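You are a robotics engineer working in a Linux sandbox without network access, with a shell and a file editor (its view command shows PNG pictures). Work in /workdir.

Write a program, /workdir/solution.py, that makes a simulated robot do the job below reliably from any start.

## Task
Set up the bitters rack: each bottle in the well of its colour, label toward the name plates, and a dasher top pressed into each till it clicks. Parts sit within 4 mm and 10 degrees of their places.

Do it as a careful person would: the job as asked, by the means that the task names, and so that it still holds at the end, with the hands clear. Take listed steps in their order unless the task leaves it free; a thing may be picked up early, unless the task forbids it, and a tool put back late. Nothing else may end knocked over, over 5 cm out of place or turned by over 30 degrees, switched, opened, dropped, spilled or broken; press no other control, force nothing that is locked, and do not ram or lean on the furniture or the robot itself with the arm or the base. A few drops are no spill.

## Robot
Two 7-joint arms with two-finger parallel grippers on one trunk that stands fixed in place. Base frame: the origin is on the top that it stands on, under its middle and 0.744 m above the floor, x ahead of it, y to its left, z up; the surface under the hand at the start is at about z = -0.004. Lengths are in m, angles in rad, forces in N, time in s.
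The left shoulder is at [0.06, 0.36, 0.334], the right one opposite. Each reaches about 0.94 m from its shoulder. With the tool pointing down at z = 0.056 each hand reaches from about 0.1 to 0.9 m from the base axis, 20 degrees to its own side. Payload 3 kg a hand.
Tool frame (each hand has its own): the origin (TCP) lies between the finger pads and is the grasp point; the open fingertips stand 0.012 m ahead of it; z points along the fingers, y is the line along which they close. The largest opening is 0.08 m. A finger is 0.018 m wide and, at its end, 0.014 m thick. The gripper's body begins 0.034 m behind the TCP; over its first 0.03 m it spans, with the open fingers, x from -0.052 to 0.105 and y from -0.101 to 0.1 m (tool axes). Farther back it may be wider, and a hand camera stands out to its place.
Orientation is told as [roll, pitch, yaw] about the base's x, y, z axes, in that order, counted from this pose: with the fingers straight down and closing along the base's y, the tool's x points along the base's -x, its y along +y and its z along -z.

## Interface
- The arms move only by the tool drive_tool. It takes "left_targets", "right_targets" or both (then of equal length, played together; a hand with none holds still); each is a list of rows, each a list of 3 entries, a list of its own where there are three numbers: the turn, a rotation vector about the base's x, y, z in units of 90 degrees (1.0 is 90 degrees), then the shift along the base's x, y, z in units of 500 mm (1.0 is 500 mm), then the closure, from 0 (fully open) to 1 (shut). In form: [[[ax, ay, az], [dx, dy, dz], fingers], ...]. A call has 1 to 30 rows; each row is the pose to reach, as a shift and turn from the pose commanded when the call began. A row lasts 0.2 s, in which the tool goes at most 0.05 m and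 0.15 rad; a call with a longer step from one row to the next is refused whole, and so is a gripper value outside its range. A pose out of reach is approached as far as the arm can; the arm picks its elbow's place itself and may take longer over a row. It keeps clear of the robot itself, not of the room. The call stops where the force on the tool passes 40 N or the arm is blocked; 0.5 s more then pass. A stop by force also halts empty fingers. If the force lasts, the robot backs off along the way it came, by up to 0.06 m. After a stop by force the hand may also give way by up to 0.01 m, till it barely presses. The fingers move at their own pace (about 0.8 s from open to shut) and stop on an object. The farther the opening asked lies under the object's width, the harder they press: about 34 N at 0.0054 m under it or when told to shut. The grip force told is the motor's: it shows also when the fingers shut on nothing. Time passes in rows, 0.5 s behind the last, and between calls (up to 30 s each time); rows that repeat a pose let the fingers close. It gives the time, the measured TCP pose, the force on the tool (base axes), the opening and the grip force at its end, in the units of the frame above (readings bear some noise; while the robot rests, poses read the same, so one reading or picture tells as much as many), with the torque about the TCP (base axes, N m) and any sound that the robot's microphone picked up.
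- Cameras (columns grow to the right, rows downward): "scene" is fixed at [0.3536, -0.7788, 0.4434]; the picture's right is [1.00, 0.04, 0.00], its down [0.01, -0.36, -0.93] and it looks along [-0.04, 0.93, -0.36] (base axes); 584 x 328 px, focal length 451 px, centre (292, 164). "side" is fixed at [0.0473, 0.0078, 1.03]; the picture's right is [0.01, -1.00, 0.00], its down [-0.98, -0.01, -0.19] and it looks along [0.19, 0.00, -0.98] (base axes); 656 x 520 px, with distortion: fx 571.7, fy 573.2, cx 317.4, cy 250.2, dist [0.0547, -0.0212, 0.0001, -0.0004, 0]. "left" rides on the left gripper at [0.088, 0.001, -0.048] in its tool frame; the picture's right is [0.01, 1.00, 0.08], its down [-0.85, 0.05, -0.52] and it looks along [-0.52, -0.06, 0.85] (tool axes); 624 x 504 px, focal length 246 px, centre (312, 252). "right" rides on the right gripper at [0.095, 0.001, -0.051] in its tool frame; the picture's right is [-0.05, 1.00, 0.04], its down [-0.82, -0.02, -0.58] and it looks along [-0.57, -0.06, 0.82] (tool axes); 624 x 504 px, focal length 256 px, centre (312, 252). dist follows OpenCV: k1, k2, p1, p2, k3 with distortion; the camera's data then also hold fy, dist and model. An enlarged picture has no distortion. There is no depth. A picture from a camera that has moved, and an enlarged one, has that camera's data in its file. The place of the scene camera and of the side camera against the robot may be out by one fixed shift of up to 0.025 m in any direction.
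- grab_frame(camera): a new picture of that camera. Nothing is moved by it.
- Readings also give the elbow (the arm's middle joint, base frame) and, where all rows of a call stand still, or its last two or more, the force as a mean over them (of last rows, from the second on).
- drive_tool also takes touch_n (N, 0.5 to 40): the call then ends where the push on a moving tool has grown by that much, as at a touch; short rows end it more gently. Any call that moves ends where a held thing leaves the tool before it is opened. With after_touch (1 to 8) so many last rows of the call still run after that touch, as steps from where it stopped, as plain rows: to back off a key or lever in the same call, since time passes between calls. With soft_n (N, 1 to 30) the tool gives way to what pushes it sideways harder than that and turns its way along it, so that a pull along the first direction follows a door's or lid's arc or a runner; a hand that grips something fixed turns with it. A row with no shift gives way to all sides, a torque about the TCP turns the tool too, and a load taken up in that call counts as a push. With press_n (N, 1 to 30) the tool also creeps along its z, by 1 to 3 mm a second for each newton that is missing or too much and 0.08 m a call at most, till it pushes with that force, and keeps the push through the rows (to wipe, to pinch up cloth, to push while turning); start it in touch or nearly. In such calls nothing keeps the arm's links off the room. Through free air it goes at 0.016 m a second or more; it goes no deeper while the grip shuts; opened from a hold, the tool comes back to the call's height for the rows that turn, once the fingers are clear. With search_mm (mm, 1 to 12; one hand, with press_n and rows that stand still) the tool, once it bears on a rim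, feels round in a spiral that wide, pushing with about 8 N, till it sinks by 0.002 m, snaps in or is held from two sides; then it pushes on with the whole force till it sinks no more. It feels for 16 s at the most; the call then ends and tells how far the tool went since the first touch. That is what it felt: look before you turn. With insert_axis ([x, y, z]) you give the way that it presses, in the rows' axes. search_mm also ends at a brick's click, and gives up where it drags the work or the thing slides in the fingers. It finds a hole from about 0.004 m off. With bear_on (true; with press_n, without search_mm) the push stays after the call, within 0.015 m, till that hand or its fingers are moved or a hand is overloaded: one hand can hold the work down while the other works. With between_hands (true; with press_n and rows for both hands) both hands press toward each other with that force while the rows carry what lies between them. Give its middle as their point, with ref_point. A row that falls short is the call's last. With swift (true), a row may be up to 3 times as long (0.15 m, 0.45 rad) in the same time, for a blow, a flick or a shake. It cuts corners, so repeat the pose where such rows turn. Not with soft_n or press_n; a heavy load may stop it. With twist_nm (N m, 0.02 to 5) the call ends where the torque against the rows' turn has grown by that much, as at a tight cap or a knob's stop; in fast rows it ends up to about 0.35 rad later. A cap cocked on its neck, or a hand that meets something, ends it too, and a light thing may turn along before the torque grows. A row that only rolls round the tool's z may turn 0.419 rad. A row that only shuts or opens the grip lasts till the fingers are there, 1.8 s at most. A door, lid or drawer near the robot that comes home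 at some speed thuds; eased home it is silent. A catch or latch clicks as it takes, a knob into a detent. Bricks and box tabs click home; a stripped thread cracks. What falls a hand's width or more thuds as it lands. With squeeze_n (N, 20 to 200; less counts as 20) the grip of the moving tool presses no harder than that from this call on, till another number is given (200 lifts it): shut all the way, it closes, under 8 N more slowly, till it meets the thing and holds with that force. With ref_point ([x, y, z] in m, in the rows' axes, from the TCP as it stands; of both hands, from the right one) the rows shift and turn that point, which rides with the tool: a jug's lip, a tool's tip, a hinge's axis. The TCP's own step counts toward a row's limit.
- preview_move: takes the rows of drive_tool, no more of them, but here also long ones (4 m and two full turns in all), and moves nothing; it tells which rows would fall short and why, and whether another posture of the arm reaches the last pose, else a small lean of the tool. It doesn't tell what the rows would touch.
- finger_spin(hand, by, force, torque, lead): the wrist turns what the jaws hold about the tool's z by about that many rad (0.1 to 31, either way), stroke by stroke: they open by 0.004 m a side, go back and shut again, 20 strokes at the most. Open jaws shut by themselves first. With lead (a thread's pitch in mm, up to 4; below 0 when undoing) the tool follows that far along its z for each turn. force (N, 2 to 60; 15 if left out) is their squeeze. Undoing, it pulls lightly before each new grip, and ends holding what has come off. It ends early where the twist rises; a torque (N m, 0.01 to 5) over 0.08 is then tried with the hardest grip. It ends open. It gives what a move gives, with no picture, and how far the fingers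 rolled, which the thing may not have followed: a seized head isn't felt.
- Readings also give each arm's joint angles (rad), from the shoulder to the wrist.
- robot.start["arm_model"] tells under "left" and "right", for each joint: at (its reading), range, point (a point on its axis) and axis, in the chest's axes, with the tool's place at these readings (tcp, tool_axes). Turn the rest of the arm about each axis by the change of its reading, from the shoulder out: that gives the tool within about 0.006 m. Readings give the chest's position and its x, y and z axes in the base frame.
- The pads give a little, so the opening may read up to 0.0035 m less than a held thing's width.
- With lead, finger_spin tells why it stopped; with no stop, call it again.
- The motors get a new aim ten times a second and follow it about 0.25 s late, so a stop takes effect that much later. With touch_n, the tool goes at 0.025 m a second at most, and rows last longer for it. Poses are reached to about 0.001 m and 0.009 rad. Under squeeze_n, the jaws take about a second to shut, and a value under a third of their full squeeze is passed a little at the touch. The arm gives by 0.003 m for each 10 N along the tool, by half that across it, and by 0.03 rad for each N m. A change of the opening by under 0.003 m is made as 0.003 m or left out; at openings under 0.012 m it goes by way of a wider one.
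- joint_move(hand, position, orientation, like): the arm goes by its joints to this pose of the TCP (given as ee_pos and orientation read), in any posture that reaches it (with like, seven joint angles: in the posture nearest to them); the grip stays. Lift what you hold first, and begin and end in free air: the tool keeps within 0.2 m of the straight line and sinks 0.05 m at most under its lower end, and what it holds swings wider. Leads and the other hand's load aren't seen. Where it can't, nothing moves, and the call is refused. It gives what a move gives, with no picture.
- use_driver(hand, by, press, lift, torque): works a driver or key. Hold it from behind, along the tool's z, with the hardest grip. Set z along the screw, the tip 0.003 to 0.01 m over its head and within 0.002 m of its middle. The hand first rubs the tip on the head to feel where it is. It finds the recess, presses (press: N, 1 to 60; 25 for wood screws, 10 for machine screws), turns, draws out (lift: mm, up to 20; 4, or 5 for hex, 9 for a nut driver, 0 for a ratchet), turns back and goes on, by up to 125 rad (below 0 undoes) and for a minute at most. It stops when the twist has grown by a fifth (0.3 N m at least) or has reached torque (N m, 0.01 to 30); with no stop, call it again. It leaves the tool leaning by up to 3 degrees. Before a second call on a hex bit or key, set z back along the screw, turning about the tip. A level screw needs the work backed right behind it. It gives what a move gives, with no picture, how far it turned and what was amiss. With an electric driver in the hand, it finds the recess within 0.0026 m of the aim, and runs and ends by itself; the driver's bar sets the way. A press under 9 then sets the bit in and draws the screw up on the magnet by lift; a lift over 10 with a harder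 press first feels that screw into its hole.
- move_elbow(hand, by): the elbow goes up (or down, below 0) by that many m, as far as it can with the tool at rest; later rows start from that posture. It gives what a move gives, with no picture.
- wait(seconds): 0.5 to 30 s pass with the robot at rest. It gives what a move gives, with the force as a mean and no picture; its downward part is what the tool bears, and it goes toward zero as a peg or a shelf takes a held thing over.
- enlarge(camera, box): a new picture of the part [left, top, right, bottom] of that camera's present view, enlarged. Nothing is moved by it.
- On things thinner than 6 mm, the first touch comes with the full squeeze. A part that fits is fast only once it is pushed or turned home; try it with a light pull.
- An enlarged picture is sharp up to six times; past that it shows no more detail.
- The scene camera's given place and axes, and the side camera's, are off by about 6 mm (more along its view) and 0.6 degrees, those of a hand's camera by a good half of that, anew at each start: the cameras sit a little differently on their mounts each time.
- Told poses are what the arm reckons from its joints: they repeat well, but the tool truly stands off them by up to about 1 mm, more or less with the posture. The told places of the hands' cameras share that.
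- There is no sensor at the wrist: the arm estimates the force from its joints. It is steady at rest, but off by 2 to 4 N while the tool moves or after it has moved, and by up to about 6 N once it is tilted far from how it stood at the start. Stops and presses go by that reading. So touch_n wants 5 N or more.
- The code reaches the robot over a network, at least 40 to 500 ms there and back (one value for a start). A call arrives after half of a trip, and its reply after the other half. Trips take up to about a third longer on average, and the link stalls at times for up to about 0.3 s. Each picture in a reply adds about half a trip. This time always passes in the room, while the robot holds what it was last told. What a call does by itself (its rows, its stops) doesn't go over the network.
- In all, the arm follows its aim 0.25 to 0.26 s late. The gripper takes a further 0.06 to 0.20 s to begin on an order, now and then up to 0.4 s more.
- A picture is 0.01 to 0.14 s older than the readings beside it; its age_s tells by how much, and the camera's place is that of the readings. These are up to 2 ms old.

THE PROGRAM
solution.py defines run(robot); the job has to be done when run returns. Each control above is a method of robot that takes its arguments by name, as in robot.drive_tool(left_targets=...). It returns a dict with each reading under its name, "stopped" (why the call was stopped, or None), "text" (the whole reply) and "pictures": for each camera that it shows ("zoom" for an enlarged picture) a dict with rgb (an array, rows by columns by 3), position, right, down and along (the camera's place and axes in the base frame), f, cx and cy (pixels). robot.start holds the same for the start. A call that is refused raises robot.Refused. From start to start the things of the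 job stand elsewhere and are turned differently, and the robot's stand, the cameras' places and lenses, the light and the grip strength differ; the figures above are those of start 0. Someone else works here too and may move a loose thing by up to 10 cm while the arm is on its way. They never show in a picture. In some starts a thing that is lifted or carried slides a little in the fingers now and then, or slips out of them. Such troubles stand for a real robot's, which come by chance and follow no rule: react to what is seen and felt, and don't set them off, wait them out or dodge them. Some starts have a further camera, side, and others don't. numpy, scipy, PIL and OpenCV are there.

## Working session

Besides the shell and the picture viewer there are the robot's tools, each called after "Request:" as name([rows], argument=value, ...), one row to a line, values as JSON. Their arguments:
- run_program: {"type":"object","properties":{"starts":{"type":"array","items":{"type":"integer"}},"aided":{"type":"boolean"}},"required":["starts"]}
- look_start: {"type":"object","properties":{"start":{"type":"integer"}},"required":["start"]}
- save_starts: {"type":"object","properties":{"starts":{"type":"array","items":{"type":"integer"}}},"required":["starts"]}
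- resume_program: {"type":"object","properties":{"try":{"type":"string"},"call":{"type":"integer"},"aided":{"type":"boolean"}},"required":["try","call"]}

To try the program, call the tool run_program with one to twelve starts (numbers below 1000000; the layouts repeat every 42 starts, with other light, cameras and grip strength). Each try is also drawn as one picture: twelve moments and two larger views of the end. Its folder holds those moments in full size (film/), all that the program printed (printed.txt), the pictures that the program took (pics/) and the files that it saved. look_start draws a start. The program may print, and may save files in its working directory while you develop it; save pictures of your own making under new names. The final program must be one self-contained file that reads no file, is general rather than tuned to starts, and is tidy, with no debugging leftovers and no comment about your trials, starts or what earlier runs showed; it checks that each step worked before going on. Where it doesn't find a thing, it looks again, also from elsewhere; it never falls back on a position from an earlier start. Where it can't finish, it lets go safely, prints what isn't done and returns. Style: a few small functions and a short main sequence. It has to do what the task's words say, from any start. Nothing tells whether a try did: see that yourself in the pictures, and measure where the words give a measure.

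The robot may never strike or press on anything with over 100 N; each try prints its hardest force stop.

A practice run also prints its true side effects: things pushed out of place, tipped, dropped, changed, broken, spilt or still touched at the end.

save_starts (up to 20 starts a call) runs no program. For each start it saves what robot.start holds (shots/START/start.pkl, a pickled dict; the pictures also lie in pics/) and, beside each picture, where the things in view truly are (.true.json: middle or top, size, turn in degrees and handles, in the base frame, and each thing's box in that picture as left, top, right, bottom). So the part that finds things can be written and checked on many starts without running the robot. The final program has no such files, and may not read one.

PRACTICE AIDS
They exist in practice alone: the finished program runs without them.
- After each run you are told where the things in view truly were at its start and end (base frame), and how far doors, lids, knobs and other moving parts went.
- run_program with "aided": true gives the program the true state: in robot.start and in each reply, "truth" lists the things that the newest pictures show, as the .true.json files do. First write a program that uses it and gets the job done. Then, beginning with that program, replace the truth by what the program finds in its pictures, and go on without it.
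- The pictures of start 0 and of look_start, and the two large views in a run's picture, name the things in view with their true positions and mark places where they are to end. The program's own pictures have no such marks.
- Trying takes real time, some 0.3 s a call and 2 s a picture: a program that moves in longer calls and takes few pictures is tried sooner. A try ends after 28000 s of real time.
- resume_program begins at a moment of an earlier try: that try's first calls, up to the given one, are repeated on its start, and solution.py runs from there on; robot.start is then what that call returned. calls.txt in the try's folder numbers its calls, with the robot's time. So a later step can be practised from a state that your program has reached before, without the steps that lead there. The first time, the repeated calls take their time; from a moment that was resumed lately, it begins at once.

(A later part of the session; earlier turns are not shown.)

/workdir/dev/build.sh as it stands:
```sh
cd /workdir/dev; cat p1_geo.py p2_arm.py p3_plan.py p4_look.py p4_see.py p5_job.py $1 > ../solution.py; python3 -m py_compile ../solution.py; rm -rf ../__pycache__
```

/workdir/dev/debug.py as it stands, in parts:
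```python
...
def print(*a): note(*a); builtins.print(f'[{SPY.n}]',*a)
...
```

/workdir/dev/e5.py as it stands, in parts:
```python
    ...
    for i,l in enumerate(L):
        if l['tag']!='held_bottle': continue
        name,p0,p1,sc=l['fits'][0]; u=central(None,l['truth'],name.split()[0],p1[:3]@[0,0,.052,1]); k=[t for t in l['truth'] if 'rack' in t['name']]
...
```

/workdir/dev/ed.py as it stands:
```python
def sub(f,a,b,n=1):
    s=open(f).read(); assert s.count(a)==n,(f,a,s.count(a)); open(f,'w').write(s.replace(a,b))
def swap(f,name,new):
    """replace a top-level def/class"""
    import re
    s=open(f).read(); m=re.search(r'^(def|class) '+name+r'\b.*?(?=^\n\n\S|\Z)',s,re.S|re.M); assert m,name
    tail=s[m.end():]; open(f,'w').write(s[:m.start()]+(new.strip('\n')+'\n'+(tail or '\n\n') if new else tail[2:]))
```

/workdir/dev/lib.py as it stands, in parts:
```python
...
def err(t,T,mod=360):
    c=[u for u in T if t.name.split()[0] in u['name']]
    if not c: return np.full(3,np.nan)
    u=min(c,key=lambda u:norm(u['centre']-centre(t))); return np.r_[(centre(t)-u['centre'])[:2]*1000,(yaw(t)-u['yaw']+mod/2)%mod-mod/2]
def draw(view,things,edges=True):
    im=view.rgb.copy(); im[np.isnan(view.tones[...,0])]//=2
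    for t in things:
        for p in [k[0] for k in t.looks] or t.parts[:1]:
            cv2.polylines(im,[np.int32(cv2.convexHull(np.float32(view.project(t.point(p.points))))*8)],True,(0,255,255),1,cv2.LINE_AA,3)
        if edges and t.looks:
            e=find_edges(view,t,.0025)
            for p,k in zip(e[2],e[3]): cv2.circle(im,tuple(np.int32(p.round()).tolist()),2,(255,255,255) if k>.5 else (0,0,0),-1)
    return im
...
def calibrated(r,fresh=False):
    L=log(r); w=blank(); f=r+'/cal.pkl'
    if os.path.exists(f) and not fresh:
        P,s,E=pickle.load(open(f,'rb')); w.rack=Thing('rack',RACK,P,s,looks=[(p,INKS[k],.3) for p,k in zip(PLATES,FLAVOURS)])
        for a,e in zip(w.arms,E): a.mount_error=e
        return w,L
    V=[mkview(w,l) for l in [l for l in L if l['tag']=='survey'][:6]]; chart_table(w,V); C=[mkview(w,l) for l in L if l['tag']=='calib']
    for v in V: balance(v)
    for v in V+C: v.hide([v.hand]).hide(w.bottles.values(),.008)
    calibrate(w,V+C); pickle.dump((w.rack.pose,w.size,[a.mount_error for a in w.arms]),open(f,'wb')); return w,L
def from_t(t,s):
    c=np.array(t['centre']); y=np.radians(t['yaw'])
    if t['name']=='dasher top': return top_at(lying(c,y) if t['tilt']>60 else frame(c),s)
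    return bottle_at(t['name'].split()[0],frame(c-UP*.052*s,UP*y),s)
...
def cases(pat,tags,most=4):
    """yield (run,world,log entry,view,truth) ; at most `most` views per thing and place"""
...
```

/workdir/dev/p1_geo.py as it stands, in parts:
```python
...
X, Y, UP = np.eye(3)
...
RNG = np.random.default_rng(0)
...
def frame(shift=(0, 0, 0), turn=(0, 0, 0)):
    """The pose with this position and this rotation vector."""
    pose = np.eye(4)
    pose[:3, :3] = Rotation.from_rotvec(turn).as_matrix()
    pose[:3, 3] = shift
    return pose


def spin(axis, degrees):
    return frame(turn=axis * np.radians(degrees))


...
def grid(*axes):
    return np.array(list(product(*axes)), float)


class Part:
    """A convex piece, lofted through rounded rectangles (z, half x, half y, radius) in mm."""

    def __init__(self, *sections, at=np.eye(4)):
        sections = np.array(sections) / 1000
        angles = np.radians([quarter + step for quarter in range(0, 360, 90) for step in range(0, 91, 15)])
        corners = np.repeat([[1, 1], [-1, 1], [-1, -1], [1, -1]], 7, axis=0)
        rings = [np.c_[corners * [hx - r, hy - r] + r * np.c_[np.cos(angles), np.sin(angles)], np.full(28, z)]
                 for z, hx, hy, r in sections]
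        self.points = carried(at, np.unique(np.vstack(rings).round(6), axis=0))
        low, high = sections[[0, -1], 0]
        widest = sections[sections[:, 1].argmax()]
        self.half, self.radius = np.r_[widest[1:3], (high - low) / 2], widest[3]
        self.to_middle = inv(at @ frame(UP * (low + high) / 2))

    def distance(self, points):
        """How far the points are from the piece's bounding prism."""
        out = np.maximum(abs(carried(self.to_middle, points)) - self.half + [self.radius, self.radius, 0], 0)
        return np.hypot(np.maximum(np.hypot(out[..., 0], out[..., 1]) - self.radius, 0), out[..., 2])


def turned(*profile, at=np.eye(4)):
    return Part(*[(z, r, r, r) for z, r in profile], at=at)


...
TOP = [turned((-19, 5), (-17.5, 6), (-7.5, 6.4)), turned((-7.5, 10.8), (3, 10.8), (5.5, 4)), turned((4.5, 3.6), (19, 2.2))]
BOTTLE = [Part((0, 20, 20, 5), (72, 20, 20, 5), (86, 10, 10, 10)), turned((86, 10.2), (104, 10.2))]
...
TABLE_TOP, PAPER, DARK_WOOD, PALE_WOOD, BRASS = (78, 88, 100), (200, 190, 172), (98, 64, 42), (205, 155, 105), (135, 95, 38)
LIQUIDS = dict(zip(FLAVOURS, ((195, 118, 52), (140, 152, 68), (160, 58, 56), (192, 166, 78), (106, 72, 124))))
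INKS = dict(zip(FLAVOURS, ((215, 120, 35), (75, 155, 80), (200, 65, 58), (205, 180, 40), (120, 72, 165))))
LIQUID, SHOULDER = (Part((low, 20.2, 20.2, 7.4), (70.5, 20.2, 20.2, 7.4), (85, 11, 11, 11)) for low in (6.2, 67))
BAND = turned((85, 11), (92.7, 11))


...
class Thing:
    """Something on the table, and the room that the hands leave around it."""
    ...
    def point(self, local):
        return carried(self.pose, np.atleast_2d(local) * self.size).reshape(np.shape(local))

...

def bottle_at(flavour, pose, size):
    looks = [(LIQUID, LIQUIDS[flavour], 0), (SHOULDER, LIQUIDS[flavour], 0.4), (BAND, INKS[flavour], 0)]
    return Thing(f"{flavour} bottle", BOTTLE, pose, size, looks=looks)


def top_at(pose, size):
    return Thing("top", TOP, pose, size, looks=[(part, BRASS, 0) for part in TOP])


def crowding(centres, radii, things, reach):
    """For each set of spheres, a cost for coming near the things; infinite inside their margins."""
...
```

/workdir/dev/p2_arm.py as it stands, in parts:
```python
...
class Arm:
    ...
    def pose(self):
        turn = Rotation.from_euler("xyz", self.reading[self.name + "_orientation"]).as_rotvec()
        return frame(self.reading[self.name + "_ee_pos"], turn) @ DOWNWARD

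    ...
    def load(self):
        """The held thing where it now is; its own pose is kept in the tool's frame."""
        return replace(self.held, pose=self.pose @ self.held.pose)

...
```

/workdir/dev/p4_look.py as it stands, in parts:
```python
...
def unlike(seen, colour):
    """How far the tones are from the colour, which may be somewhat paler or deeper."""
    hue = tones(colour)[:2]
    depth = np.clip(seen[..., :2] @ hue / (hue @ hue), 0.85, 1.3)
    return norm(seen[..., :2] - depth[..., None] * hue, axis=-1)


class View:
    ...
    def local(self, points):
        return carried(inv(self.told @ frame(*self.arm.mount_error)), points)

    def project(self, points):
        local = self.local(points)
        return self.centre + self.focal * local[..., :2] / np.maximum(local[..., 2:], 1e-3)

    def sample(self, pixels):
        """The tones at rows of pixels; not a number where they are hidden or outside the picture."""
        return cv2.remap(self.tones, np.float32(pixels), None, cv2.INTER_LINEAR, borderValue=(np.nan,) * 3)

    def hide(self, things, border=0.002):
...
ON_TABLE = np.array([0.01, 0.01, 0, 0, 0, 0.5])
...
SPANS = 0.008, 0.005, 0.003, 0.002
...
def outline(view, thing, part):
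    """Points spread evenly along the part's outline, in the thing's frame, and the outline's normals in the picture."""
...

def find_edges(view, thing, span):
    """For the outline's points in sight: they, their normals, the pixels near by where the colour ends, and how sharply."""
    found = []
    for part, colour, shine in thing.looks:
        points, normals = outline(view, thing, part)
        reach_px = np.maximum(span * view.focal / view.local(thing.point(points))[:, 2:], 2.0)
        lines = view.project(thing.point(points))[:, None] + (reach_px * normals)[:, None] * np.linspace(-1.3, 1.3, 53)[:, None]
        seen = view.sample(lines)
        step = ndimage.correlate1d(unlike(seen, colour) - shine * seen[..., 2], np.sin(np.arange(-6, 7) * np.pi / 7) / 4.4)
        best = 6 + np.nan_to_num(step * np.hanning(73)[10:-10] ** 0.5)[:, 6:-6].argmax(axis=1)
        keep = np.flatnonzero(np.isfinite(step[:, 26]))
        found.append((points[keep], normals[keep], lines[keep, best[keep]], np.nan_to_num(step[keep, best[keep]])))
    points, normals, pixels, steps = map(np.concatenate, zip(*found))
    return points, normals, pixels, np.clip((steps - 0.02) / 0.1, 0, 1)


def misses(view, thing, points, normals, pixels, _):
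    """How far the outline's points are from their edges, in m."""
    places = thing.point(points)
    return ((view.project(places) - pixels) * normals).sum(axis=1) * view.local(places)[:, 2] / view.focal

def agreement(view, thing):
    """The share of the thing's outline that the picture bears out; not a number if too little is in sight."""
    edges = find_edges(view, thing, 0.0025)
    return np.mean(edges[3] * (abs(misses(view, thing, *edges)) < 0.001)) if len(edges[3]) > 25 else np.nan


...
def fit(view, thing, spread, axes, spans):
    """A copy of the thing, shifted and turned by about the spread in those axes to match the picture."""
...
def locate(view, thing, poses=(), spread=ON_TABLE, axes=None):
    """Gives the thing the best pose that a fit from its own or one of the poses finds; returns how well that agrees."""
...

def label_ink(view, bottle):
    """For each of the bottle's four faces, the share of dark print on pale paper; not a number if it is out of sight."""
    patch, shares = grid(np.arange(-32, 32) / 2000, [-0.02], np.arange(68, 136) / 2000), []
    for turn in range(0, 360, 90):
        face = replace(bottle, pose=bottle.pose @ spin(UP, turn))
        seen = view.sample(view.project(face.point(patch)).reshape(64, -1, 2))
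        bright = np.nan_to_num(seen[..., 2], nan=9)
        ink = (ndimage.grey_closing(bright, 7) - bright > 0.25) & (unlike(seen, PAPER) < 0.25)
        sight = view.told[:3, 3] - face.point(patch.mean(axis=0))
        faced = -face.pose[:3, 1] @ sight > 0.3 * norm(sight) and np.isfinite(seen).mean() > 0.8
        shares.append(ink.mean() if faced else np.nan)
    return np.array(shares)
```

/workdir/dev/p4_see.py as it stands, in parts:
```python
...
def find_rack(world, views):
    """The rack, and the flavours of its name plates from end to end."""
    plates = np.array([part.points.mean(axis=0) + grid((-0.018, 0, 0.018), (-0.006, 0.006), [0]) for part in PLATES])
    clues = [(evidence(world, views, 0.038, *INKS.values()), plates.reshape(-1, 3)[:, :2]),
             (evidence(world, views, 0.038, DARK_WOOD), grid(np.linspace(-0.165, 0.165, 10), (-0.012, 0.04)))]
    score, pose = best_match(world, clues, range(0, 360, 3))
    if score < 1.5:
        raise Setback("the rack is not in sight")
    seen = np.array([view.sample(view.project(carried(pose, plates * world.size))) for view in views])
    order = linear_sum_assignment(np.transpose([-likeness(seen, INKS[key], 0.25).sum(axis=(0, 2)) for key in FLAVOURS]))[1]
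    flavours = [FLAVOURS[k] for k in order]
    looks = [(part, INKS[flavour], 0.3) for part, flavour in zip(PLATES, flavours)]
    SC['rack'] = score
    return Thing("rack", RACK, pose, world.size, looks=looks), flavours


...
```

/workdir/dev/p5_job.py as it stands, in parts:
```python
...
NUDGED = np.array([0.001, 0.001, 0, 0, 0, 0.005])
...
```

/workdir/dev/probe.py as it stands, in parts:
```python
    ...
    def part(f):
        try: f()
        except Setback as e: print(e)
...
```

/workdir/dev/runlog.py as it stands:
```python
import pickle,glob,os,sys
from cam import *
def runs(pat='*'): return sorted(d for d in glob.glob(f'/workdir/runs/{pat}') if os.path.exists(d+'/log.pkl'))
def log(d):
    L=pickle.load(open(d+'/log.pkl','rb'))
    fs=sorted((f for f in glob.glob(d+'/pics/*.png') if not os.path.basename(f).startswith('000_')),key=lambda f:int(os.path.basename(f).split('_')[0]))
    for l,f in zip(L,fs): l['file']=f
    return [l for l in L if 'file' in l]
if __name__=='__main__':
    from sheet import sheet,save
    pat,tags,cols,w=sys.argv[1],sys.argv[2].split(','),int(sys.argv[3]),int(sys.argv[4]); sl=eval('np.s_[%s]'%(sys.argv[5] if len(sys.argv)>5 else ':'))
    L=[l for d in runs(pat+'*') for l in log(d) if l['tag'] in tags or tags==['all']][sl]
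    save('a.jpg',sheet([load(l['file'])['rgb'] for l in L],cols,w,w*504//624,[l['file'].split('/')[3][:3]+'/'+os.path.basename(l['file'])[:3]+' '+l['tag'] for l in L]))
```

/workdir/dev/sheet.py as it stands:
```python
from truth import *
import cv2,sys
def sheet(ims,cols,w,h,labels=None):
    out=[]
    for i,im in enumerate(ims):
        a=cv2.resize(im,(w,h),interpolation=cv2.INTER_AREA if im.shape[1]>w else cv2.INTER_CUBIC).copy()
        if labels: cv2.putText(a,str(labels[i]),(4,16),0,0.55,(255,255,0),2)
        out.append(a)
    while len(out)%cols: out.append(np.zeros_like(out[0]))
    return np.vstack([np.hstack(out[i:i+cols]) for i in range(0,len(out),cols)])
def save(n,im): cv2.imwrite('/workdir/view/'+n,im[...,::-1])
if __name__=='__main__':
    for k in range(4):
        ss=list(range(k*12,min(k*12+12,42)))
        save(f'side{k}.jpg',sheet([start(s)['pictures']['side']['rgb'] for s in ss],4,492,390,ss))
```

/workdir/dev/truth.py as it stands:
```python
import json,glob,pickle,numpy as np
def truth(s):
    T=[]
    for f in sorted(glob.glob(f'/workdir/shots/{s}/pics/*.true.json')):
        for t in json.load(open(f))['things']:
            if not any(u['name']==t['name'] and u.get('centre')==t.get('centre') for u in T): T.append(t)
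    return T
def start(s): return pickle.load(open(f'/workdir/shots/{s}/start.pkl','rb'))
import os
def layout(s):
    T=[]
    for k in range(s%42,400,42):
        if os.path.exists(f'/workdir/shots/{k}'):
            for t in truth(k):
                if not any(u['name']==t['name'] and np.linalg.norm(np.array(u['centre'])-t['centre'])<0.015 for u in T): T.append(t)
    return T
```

View /workdir/view/a.jpg

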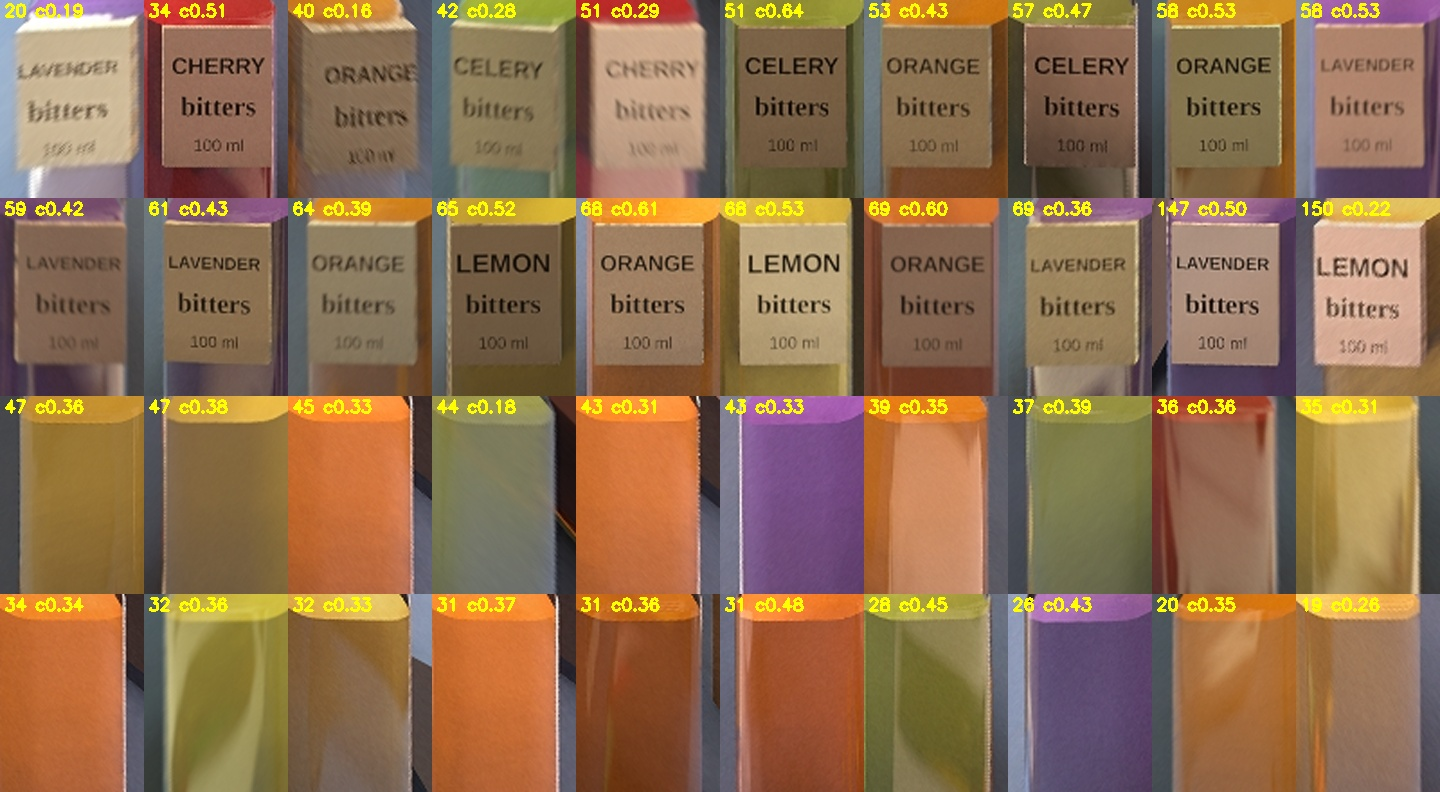

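```bash
cd /workdir/dev; cat > e9.py <<'E'
from lib import *
D=pickle.load(open('faces.pkl','rb'))
def m1(b): return (ndimage.grey_closing(b,(1,13))-b>.1).mean()
def m2(b): return (np.minimum(ndimage.grey_closing(b,(1,13)),ndimage.grey_closing(b,(13,1)))-b>.06).mean()
def m3(b): 
    h=ndimage.grey_closing(b,(1,13))-b>.1; return min(h[:,:24].mean(),h[:,24:].mean())
for m in (m1,m2,m3):
    R=[(m(d['tones'][16:64,38:88,2]),d['label'],d['cos']) for d in D if np.isfinite(d['tones'][16:64,38:88]).all()]
    print(len(R),np.array(sorted((a*100,c) for a,l,c in R if l)[:5]).ravel(),np.array(sorted((a*100,c) for a,l,c in R if not l)[-5:]).ravel())
E
OMP_NUM_THREADS=1 python3 e9.py
```

```text
270 [17.88  0.63 18.75  0.52 18.96  0.52 19.12  0.5  19.38  0.41] [1.5  0.24 1.79 0.16 2.54 0.45 3.42 0.34 4.29 0.44]
270 [19.46  0.63 19.92  0.29 20.08  0.52 20.5   0.52 20.71  0.5 ] [2.04 0.23 2.08 0.44 2.29 0.41 2.42 0.28 2.46 0.24]
270 [16.83  0.63 17.55  0.52 17.79  0.52 18.14  0.29 18.27  0.5 ] [0.8  0.23 1.22 0.24 2.4  0.45 3.04 0.34 3.85 0.44]
```

```bash
cd /workdir/dev; python3 - <<'E'
from ed import *
g='p1_geo.py'
sub(g,'''    """A convex piece, lofted through rounded rectangles (z, half x, half y, radius) in mm."""

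    def __init__(self, *sections, at=np.eye(4)):
''','''    """A convex piece, lofted through rounded rectangles (z, half x, half y, radius) in mm."""

    def __init__(self, *sections, at=np.eye(4)):
''')
sub(g,'''BAND = turned((85, 11), (92.7, 11))
''','''COLUMN = Part((6.2, 19.6, 19.6, 7), (66, 19.6, 19.6, 7))
BAND = turned((85, 11), (92.7, 11))


@dataclass
class Look:
    """How a part shows in pictures from between two elevations: by its colour, as brighter, or by any contrast."""
    part: Part
    colour: tuple
    shine: float = 0.0
    contrast: float = 0.0
    lowest: float = -90
    highest: float = 90
''')
swap(g,'bottle_at','''
def bottle_at(flavour, pose, size):
    """A bottle. From above, its glass shoulder takes on the colour of the liquid."""
    looks = [Look(COLUMN, LIQUIDS[flavour], highest=18), Look(LIQUID, LIQUIDS[flavour], lowest=14),
             Look(SHOULDER, LIQUIDS[flavour], shine=0.4, lowest=10), Look(BAND, INKS[flavour])]
    return Thing(f"{flavour} bottle", BOTTLE, pose, size, looks=looks)
''')
swap(g,'top_at','''
def top_at(pose, size):
    looks = [Look(part, BRASS, contrast=0.25, highest=highest) for part, highest in zip(TOP, (45, 90, 90))]
    return Thing("top", TOP, pose, size, looks=looks)
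''')
f='p4_look.py'
swap(f,'find_edges','''
def find_edges(view, thing, span):
    """For the outline's points in sight: they, their normals, the pixels near by where the part ends, and how sharply."""
    found, kernel = [], np.sin(np.arange(-6, 7) * np.pi / 7) / 4.4
    for look in thing.looks:
        sight = view.told[:3, 3] - thing.point(look.part.points.mean(axis=0))
        if not look.lowest <= np.degrees(np.arcsin(0.999 * sight @ thing.pose[:3, 2] / norm(sight))) <= look.highest:
            continue
        points, normals = outline(view, thing, look.part)
        reach_px = np.maximum(span * view.focal / view.local(thing.point(points))[:, 2:], 2.0)
        lines = view.project(thing.point(points))[:, None] + (reach_px * normals)[:, None] * np.linspace(-1.3, 1.3, 53)[:, None]
        seen = view.sample(lines)
        hue, light = ndimage.correlate1d([unlike(seen, look.colour), seen[..., 2]], kernel)
        step = hue - look.shine * light + look.contrast * np.minimum(abs(light), 0.5)
        best = 6 + np.nan_to_num(step * np.hanning(73)[10:-10] ** 0.5)[:, 6:-6].argmax(axis=1)
        keep = np.flatnonzero(np.isfinite(step[:, 26]))
        found.append((points[keep], normals[keep], lines[keep, best[keep]], np.nan_to_num(step[keep, best[keep]])))
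    points, normals, pixels, steps = map(np.concatenate, zip(*found))
    return points, normals, pixels, np.clip((steps - 0.02) / 0.1, 0, 1)
''')
swap(f,'label_ink','''
def label_ink(view, bottle):
    """For each of the bottle's four faces, the share of fine dark print; not a number if it is out of sight."""
    patch, shares = grid(np.arange(-24, 24) / 2000, [-0.0205], np.arange(78, 128) / 2000), []
    for turn in range(0, 360, 90):
        face = replace(bottle, pose=bottle.pose @ spin(UP, turn))
        bright = view.sample(view.project(face.point(patch)).reshape(48, -1, 2))[..., 2]
        paper = np.minimum(ndimage.grey_closing(bright, (1, 13)), ndimage.grey_closing(bright, (13, 1)))
        sight = view.told[:3, 3] - face.point(patch.mean(axis=0))
        faced = -face.pose[:3, 1] @ sight > 0.2 * norm(sight) and np.isfinite(bright).all()
        shares.append(np.mean(paper - bright > 0.06) if faced else np.nan)
    return np.array(shares)
''')
sub('p4_see.py','looks = [(part, INKS[flavour], 0.3) for','looks = [Look(part, INKS[flavour], shine=0.3) for')
sub('lib.py','looks=[(p,INKS[k],.3) for','looks=[Look(p,INKS[k],.3) for')
sub('lib.py','[k[0] for k in t.looks]','[k.part for k in t.looks]')
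E
cat > e10.py <<'E'
from lib import *
R={}
for r,w,l,v,u in cases(sys.argv[1],'top,re_top,put_top,press_top,put_bottle',1):
    tag=l['tag']; v.hide([v.hand]); j=frame(np.r_[RNG.normal(0,.0012,2),0])
    for c in (0,.15,.3):
        if tag=='put_bottle': t=top_at(frame(u['centre']+UP*.0615*w.size),w.size)
        elif tag in('top','re_top'):
            if not l['fits'][0][3]>.5: continue
            t=top_at(l['fits'][0][2].copy(),w.size); t.pose[2,3]=w.height+.011*w.size
        else: t=from_t(u,w.size)
        if t.upright: t.looks=t.looks[1:]
        for k in t.looks: k.contrast=c
        t.pose=j@t.pose; sc=locate(v,t,spread=NUDGED if t.upright else ON_TABLE); R.setdefault((tag,c),[]).append([norm((t.place-u['centre'])[:2])*1000,sc])
for k,e in sorted(R.items()): e=np.array(e); print(k,len(e),'err',np.nanpercentile(e[:,0],[50,90,100]),'score',np.nanpercentile(e[:,1],[0,10,50,90,100]))
E
OMP_NUM_THREADS=1 python3 e10.py 014,015
```

```text
('press_top', 0) 33 err [0.74 1.43 1.77] score [0.35 0.4  0.62 0.69 0.71]
('press_top', 0.15) 33 err [0.61 1.46 1.61] score [0.48 0.52 0.67 0.75 0.79]
('press_top', 0.3) 33 err [0.65 1.34 1.66] score [0.54 0.61 0.74 0.86 0.89]
('put_bottle', 0) 62 err [1.36 2.47 4.58] score [0.03 0.19 0.29 0.4  0.56]
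('put_bottle', 0.15) 62 err [1.32 2.49 3.82] score [0.03 0.24 0.36 0.48 0.6 ]
('put_bottle', 0.3) 62 err [1.52 2.89 3.73] score [0.05 0.27 0.36 0.5  0.64]
('put_top', 0) 44 err [1.44 2.53 2.91] score [0.51 0.62 0.72 0.79 0.81]
('put_top', 0.15) 44 err [1.52 2.5  2.92] score [0.61 0.66 0.76 0.82 0.88]
('put_top', 0.3) 44 err [1.46 2.53 2.96] score [0.65 0.7  0.79 0.84 0.89]
('re_top', 0) 82 err [0.7  1.3  2.13] score [0.6  0.69 0.72 0.74 0.8 ]
('re_top', 0.15) 82 err [0.69 1.28 2.12] score [0.66 0.71 0.74 0.79 0.86]
('re_top', 0.3) 82 err [0.7  1.25 2.14] score [0.68 0.74 0.77 0.84 0.92]
('top', 0) 101 err [0.61 1.26 1.97] score [0.56 0.72 0.74 0.76 0.79]
('top', 0.15) 101 err [0.62 1.21 1.95] score [0.56 0.74 0.77 0.81 0.83]
('top', 0.3) 101 err [0.61 1.2  1.96] score [0.54 0.76 0.81 0.86 0.95]
```

```bash
cd /workdir/dev; cat > e11.py <<'E'
from lib import *
R={}
FIRM=np.array([.0004,.0003,.0004,.002,.002,.008]); SLID=np.array([.001,.0003,.001,.002,.05,.05])
for r,w,l,v,u in cases(sys.argv[1],'held_bottle,held_top',9):
    tag=l['tag']; t=from_t(u,w.size); t.pose=l['guess'].copy(); P=v.arm.pose
    if not t.upright: continue
    if tag=='held_bottle':
        v.hide([v.hand],0)
        if u['tilt']<3: t.pose=frame(RNG.normal(0,.0007,3))@from_t(u,w.size).pose@spin(UP,RNG.normal(0,1.3))
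    else: t.pose=frame(P[:3,:3]@[-.0008,0,.0008])@t.pose
    A=np.eye(4); A[:3,3]=P[:3,3]; A[:3,1]=P[:3,1]; A[:3,2]=t.pose[:3,2]; A[:3,0]=np.cross(A[:3,1],A[:3,2])
    a=fit(v,t,FIRM,A,SPANS[2:]); sa=agreement(v,a); b=replace(t); sb=locate(v,b,[A@spin(Y,k)@inv(A)@t.pose for k in (-14,-7,7,14)],SLID,A)
    E=lambda t:[norm(err(t,[u])[:2]),abs(err(t,[u],90)[2])*(tag=='held_bottle'),np.degrees(np.arccos(min(1,t.pose[2,2])))]
    e=np.r_[E(t),E(a),E(b),sa,sb-sa]
    if u['tilt']>3 or sb-sa>.1: print(r[-7:],l['call'],tag[5:],u['tilt'],e.round(2))
    if u['tilt']<=3: R.setdefault(tag,[]).append(e)
for k,e in R.items(): print(k,len(e)); print(np.nanpercentile(e,[0,50,90,100],0))
E
OMP_NUM_THREADS=1 python3 e11.py 014,015
```

```text
_start3 349 top 26 [ 1.45  0.    0.09  1.19  0.    0.09  0.26  0.   11.62  0.46  0.07]
_start0 186 bottle 0 [0.47 1.94 0.   0.46 1.95 0.07 0.48 1.04 1.9  0.45 0.11]
_start1 96 bottle 0 [1.38 1.02 0.   0.94 0.84 0.2  0.85 0.11 2.14 0.39 0.42]
start10 286 top 11 [1.9  0.   0.18 2.03 0.   0.2  1.9  0.   9.93 0.63 0.11]
_start2 133 bottle 15 [15.44 12.48  0.25 15.51 12.39  0.31  1.48  2.56 15.29  0.22  0.49]
_start2 517 bottle 3 [7.   3.74 0.06 6.5  3.7  0.05 2.43 1.36 5.97 0.32 0.26]
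_start5 226 bottle 1 [1.27 1.93 0.   0.89 1.22 0.   1.07 2.13 0.42 0.56 0.13]
_start5 255 bottle 1 [1.32 0.06 0.   1.16 0.46 0.18 2.77 3.97 1.14 0.52 0.13]
_start6 172 bottle 2 [ 0.76  2.14  0.    0.61  2.13  0.14 11.07  2.09 12.63  0.52  0.36]
_start6 419 top 1 [0.27 0.   0.17 0.77 0.   0.17 1.06 0.   0.6  0.69 0.12]
_start6 488 top 10 [ 0.79  0.    0.1   0.85  0.    0.07  1.84  0.   11.49  0.53  0.2 ]
_start9 232 top 1 [1.36 0.   0.17 1.46 0.   0.16 1.57 0.   8.25 0.74 0.12]
held_bottle 65
[[ 0.13  0.05  0.    0.09  0.    0.    0.08  0.01  0.    0.32 -0.07]
 [ 0.8   1.2   0.    0.59  1.08  0.12  0.85  0.85  0.48  0.63  0.01]
 [ 1.4   2.38  0.    1.2   2.16  0.22  1.73  2.47  2.04  0.74  0.1 ]
 [ 7.    3.99  0.06  6.5   3.7   0.31 11.07  3.97 12.63  0.83  0.42]]
held_top 45
[[ 0.24  0.    0.04  0.13  0.    0.    0.03  0.    0.12  0.58 -0.03]
 [ 0.8   0.    0.16  0.87  0.    0.17  1.12  0.    2.2   0.77  0.02]
 [ 1.44  0.    0.25  1.55  0.    0.25  1.85  0.    6.79  0.81  0.06]
 [ 1.88  0.    0.3   2.15  0.    0.3   2.34  0.    9.75  0.83  0.12]]
```

```bash
cd /workdir/dev; cat >> e11.py <<'E'
save('a.jpg',sheet(ims,4,420,339,lab))
E
sed -i "s/^R={}/R={};ims=[];lab=[]/; s/^    if u\['tilt'\]<=3: R/    if sb-sa>.25 and u['tilt']<5 or l['call']==255 and 'bottle' in tag: ims+=[draw(v,[a]),draw(v,[b])]; lab+=[str(l['call'])]*2\n&/" e11.py; OMP_NUM_THREADS=1 python3 e11.py 015_start[1256] >/dev/null
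```

```text
(no output)
```

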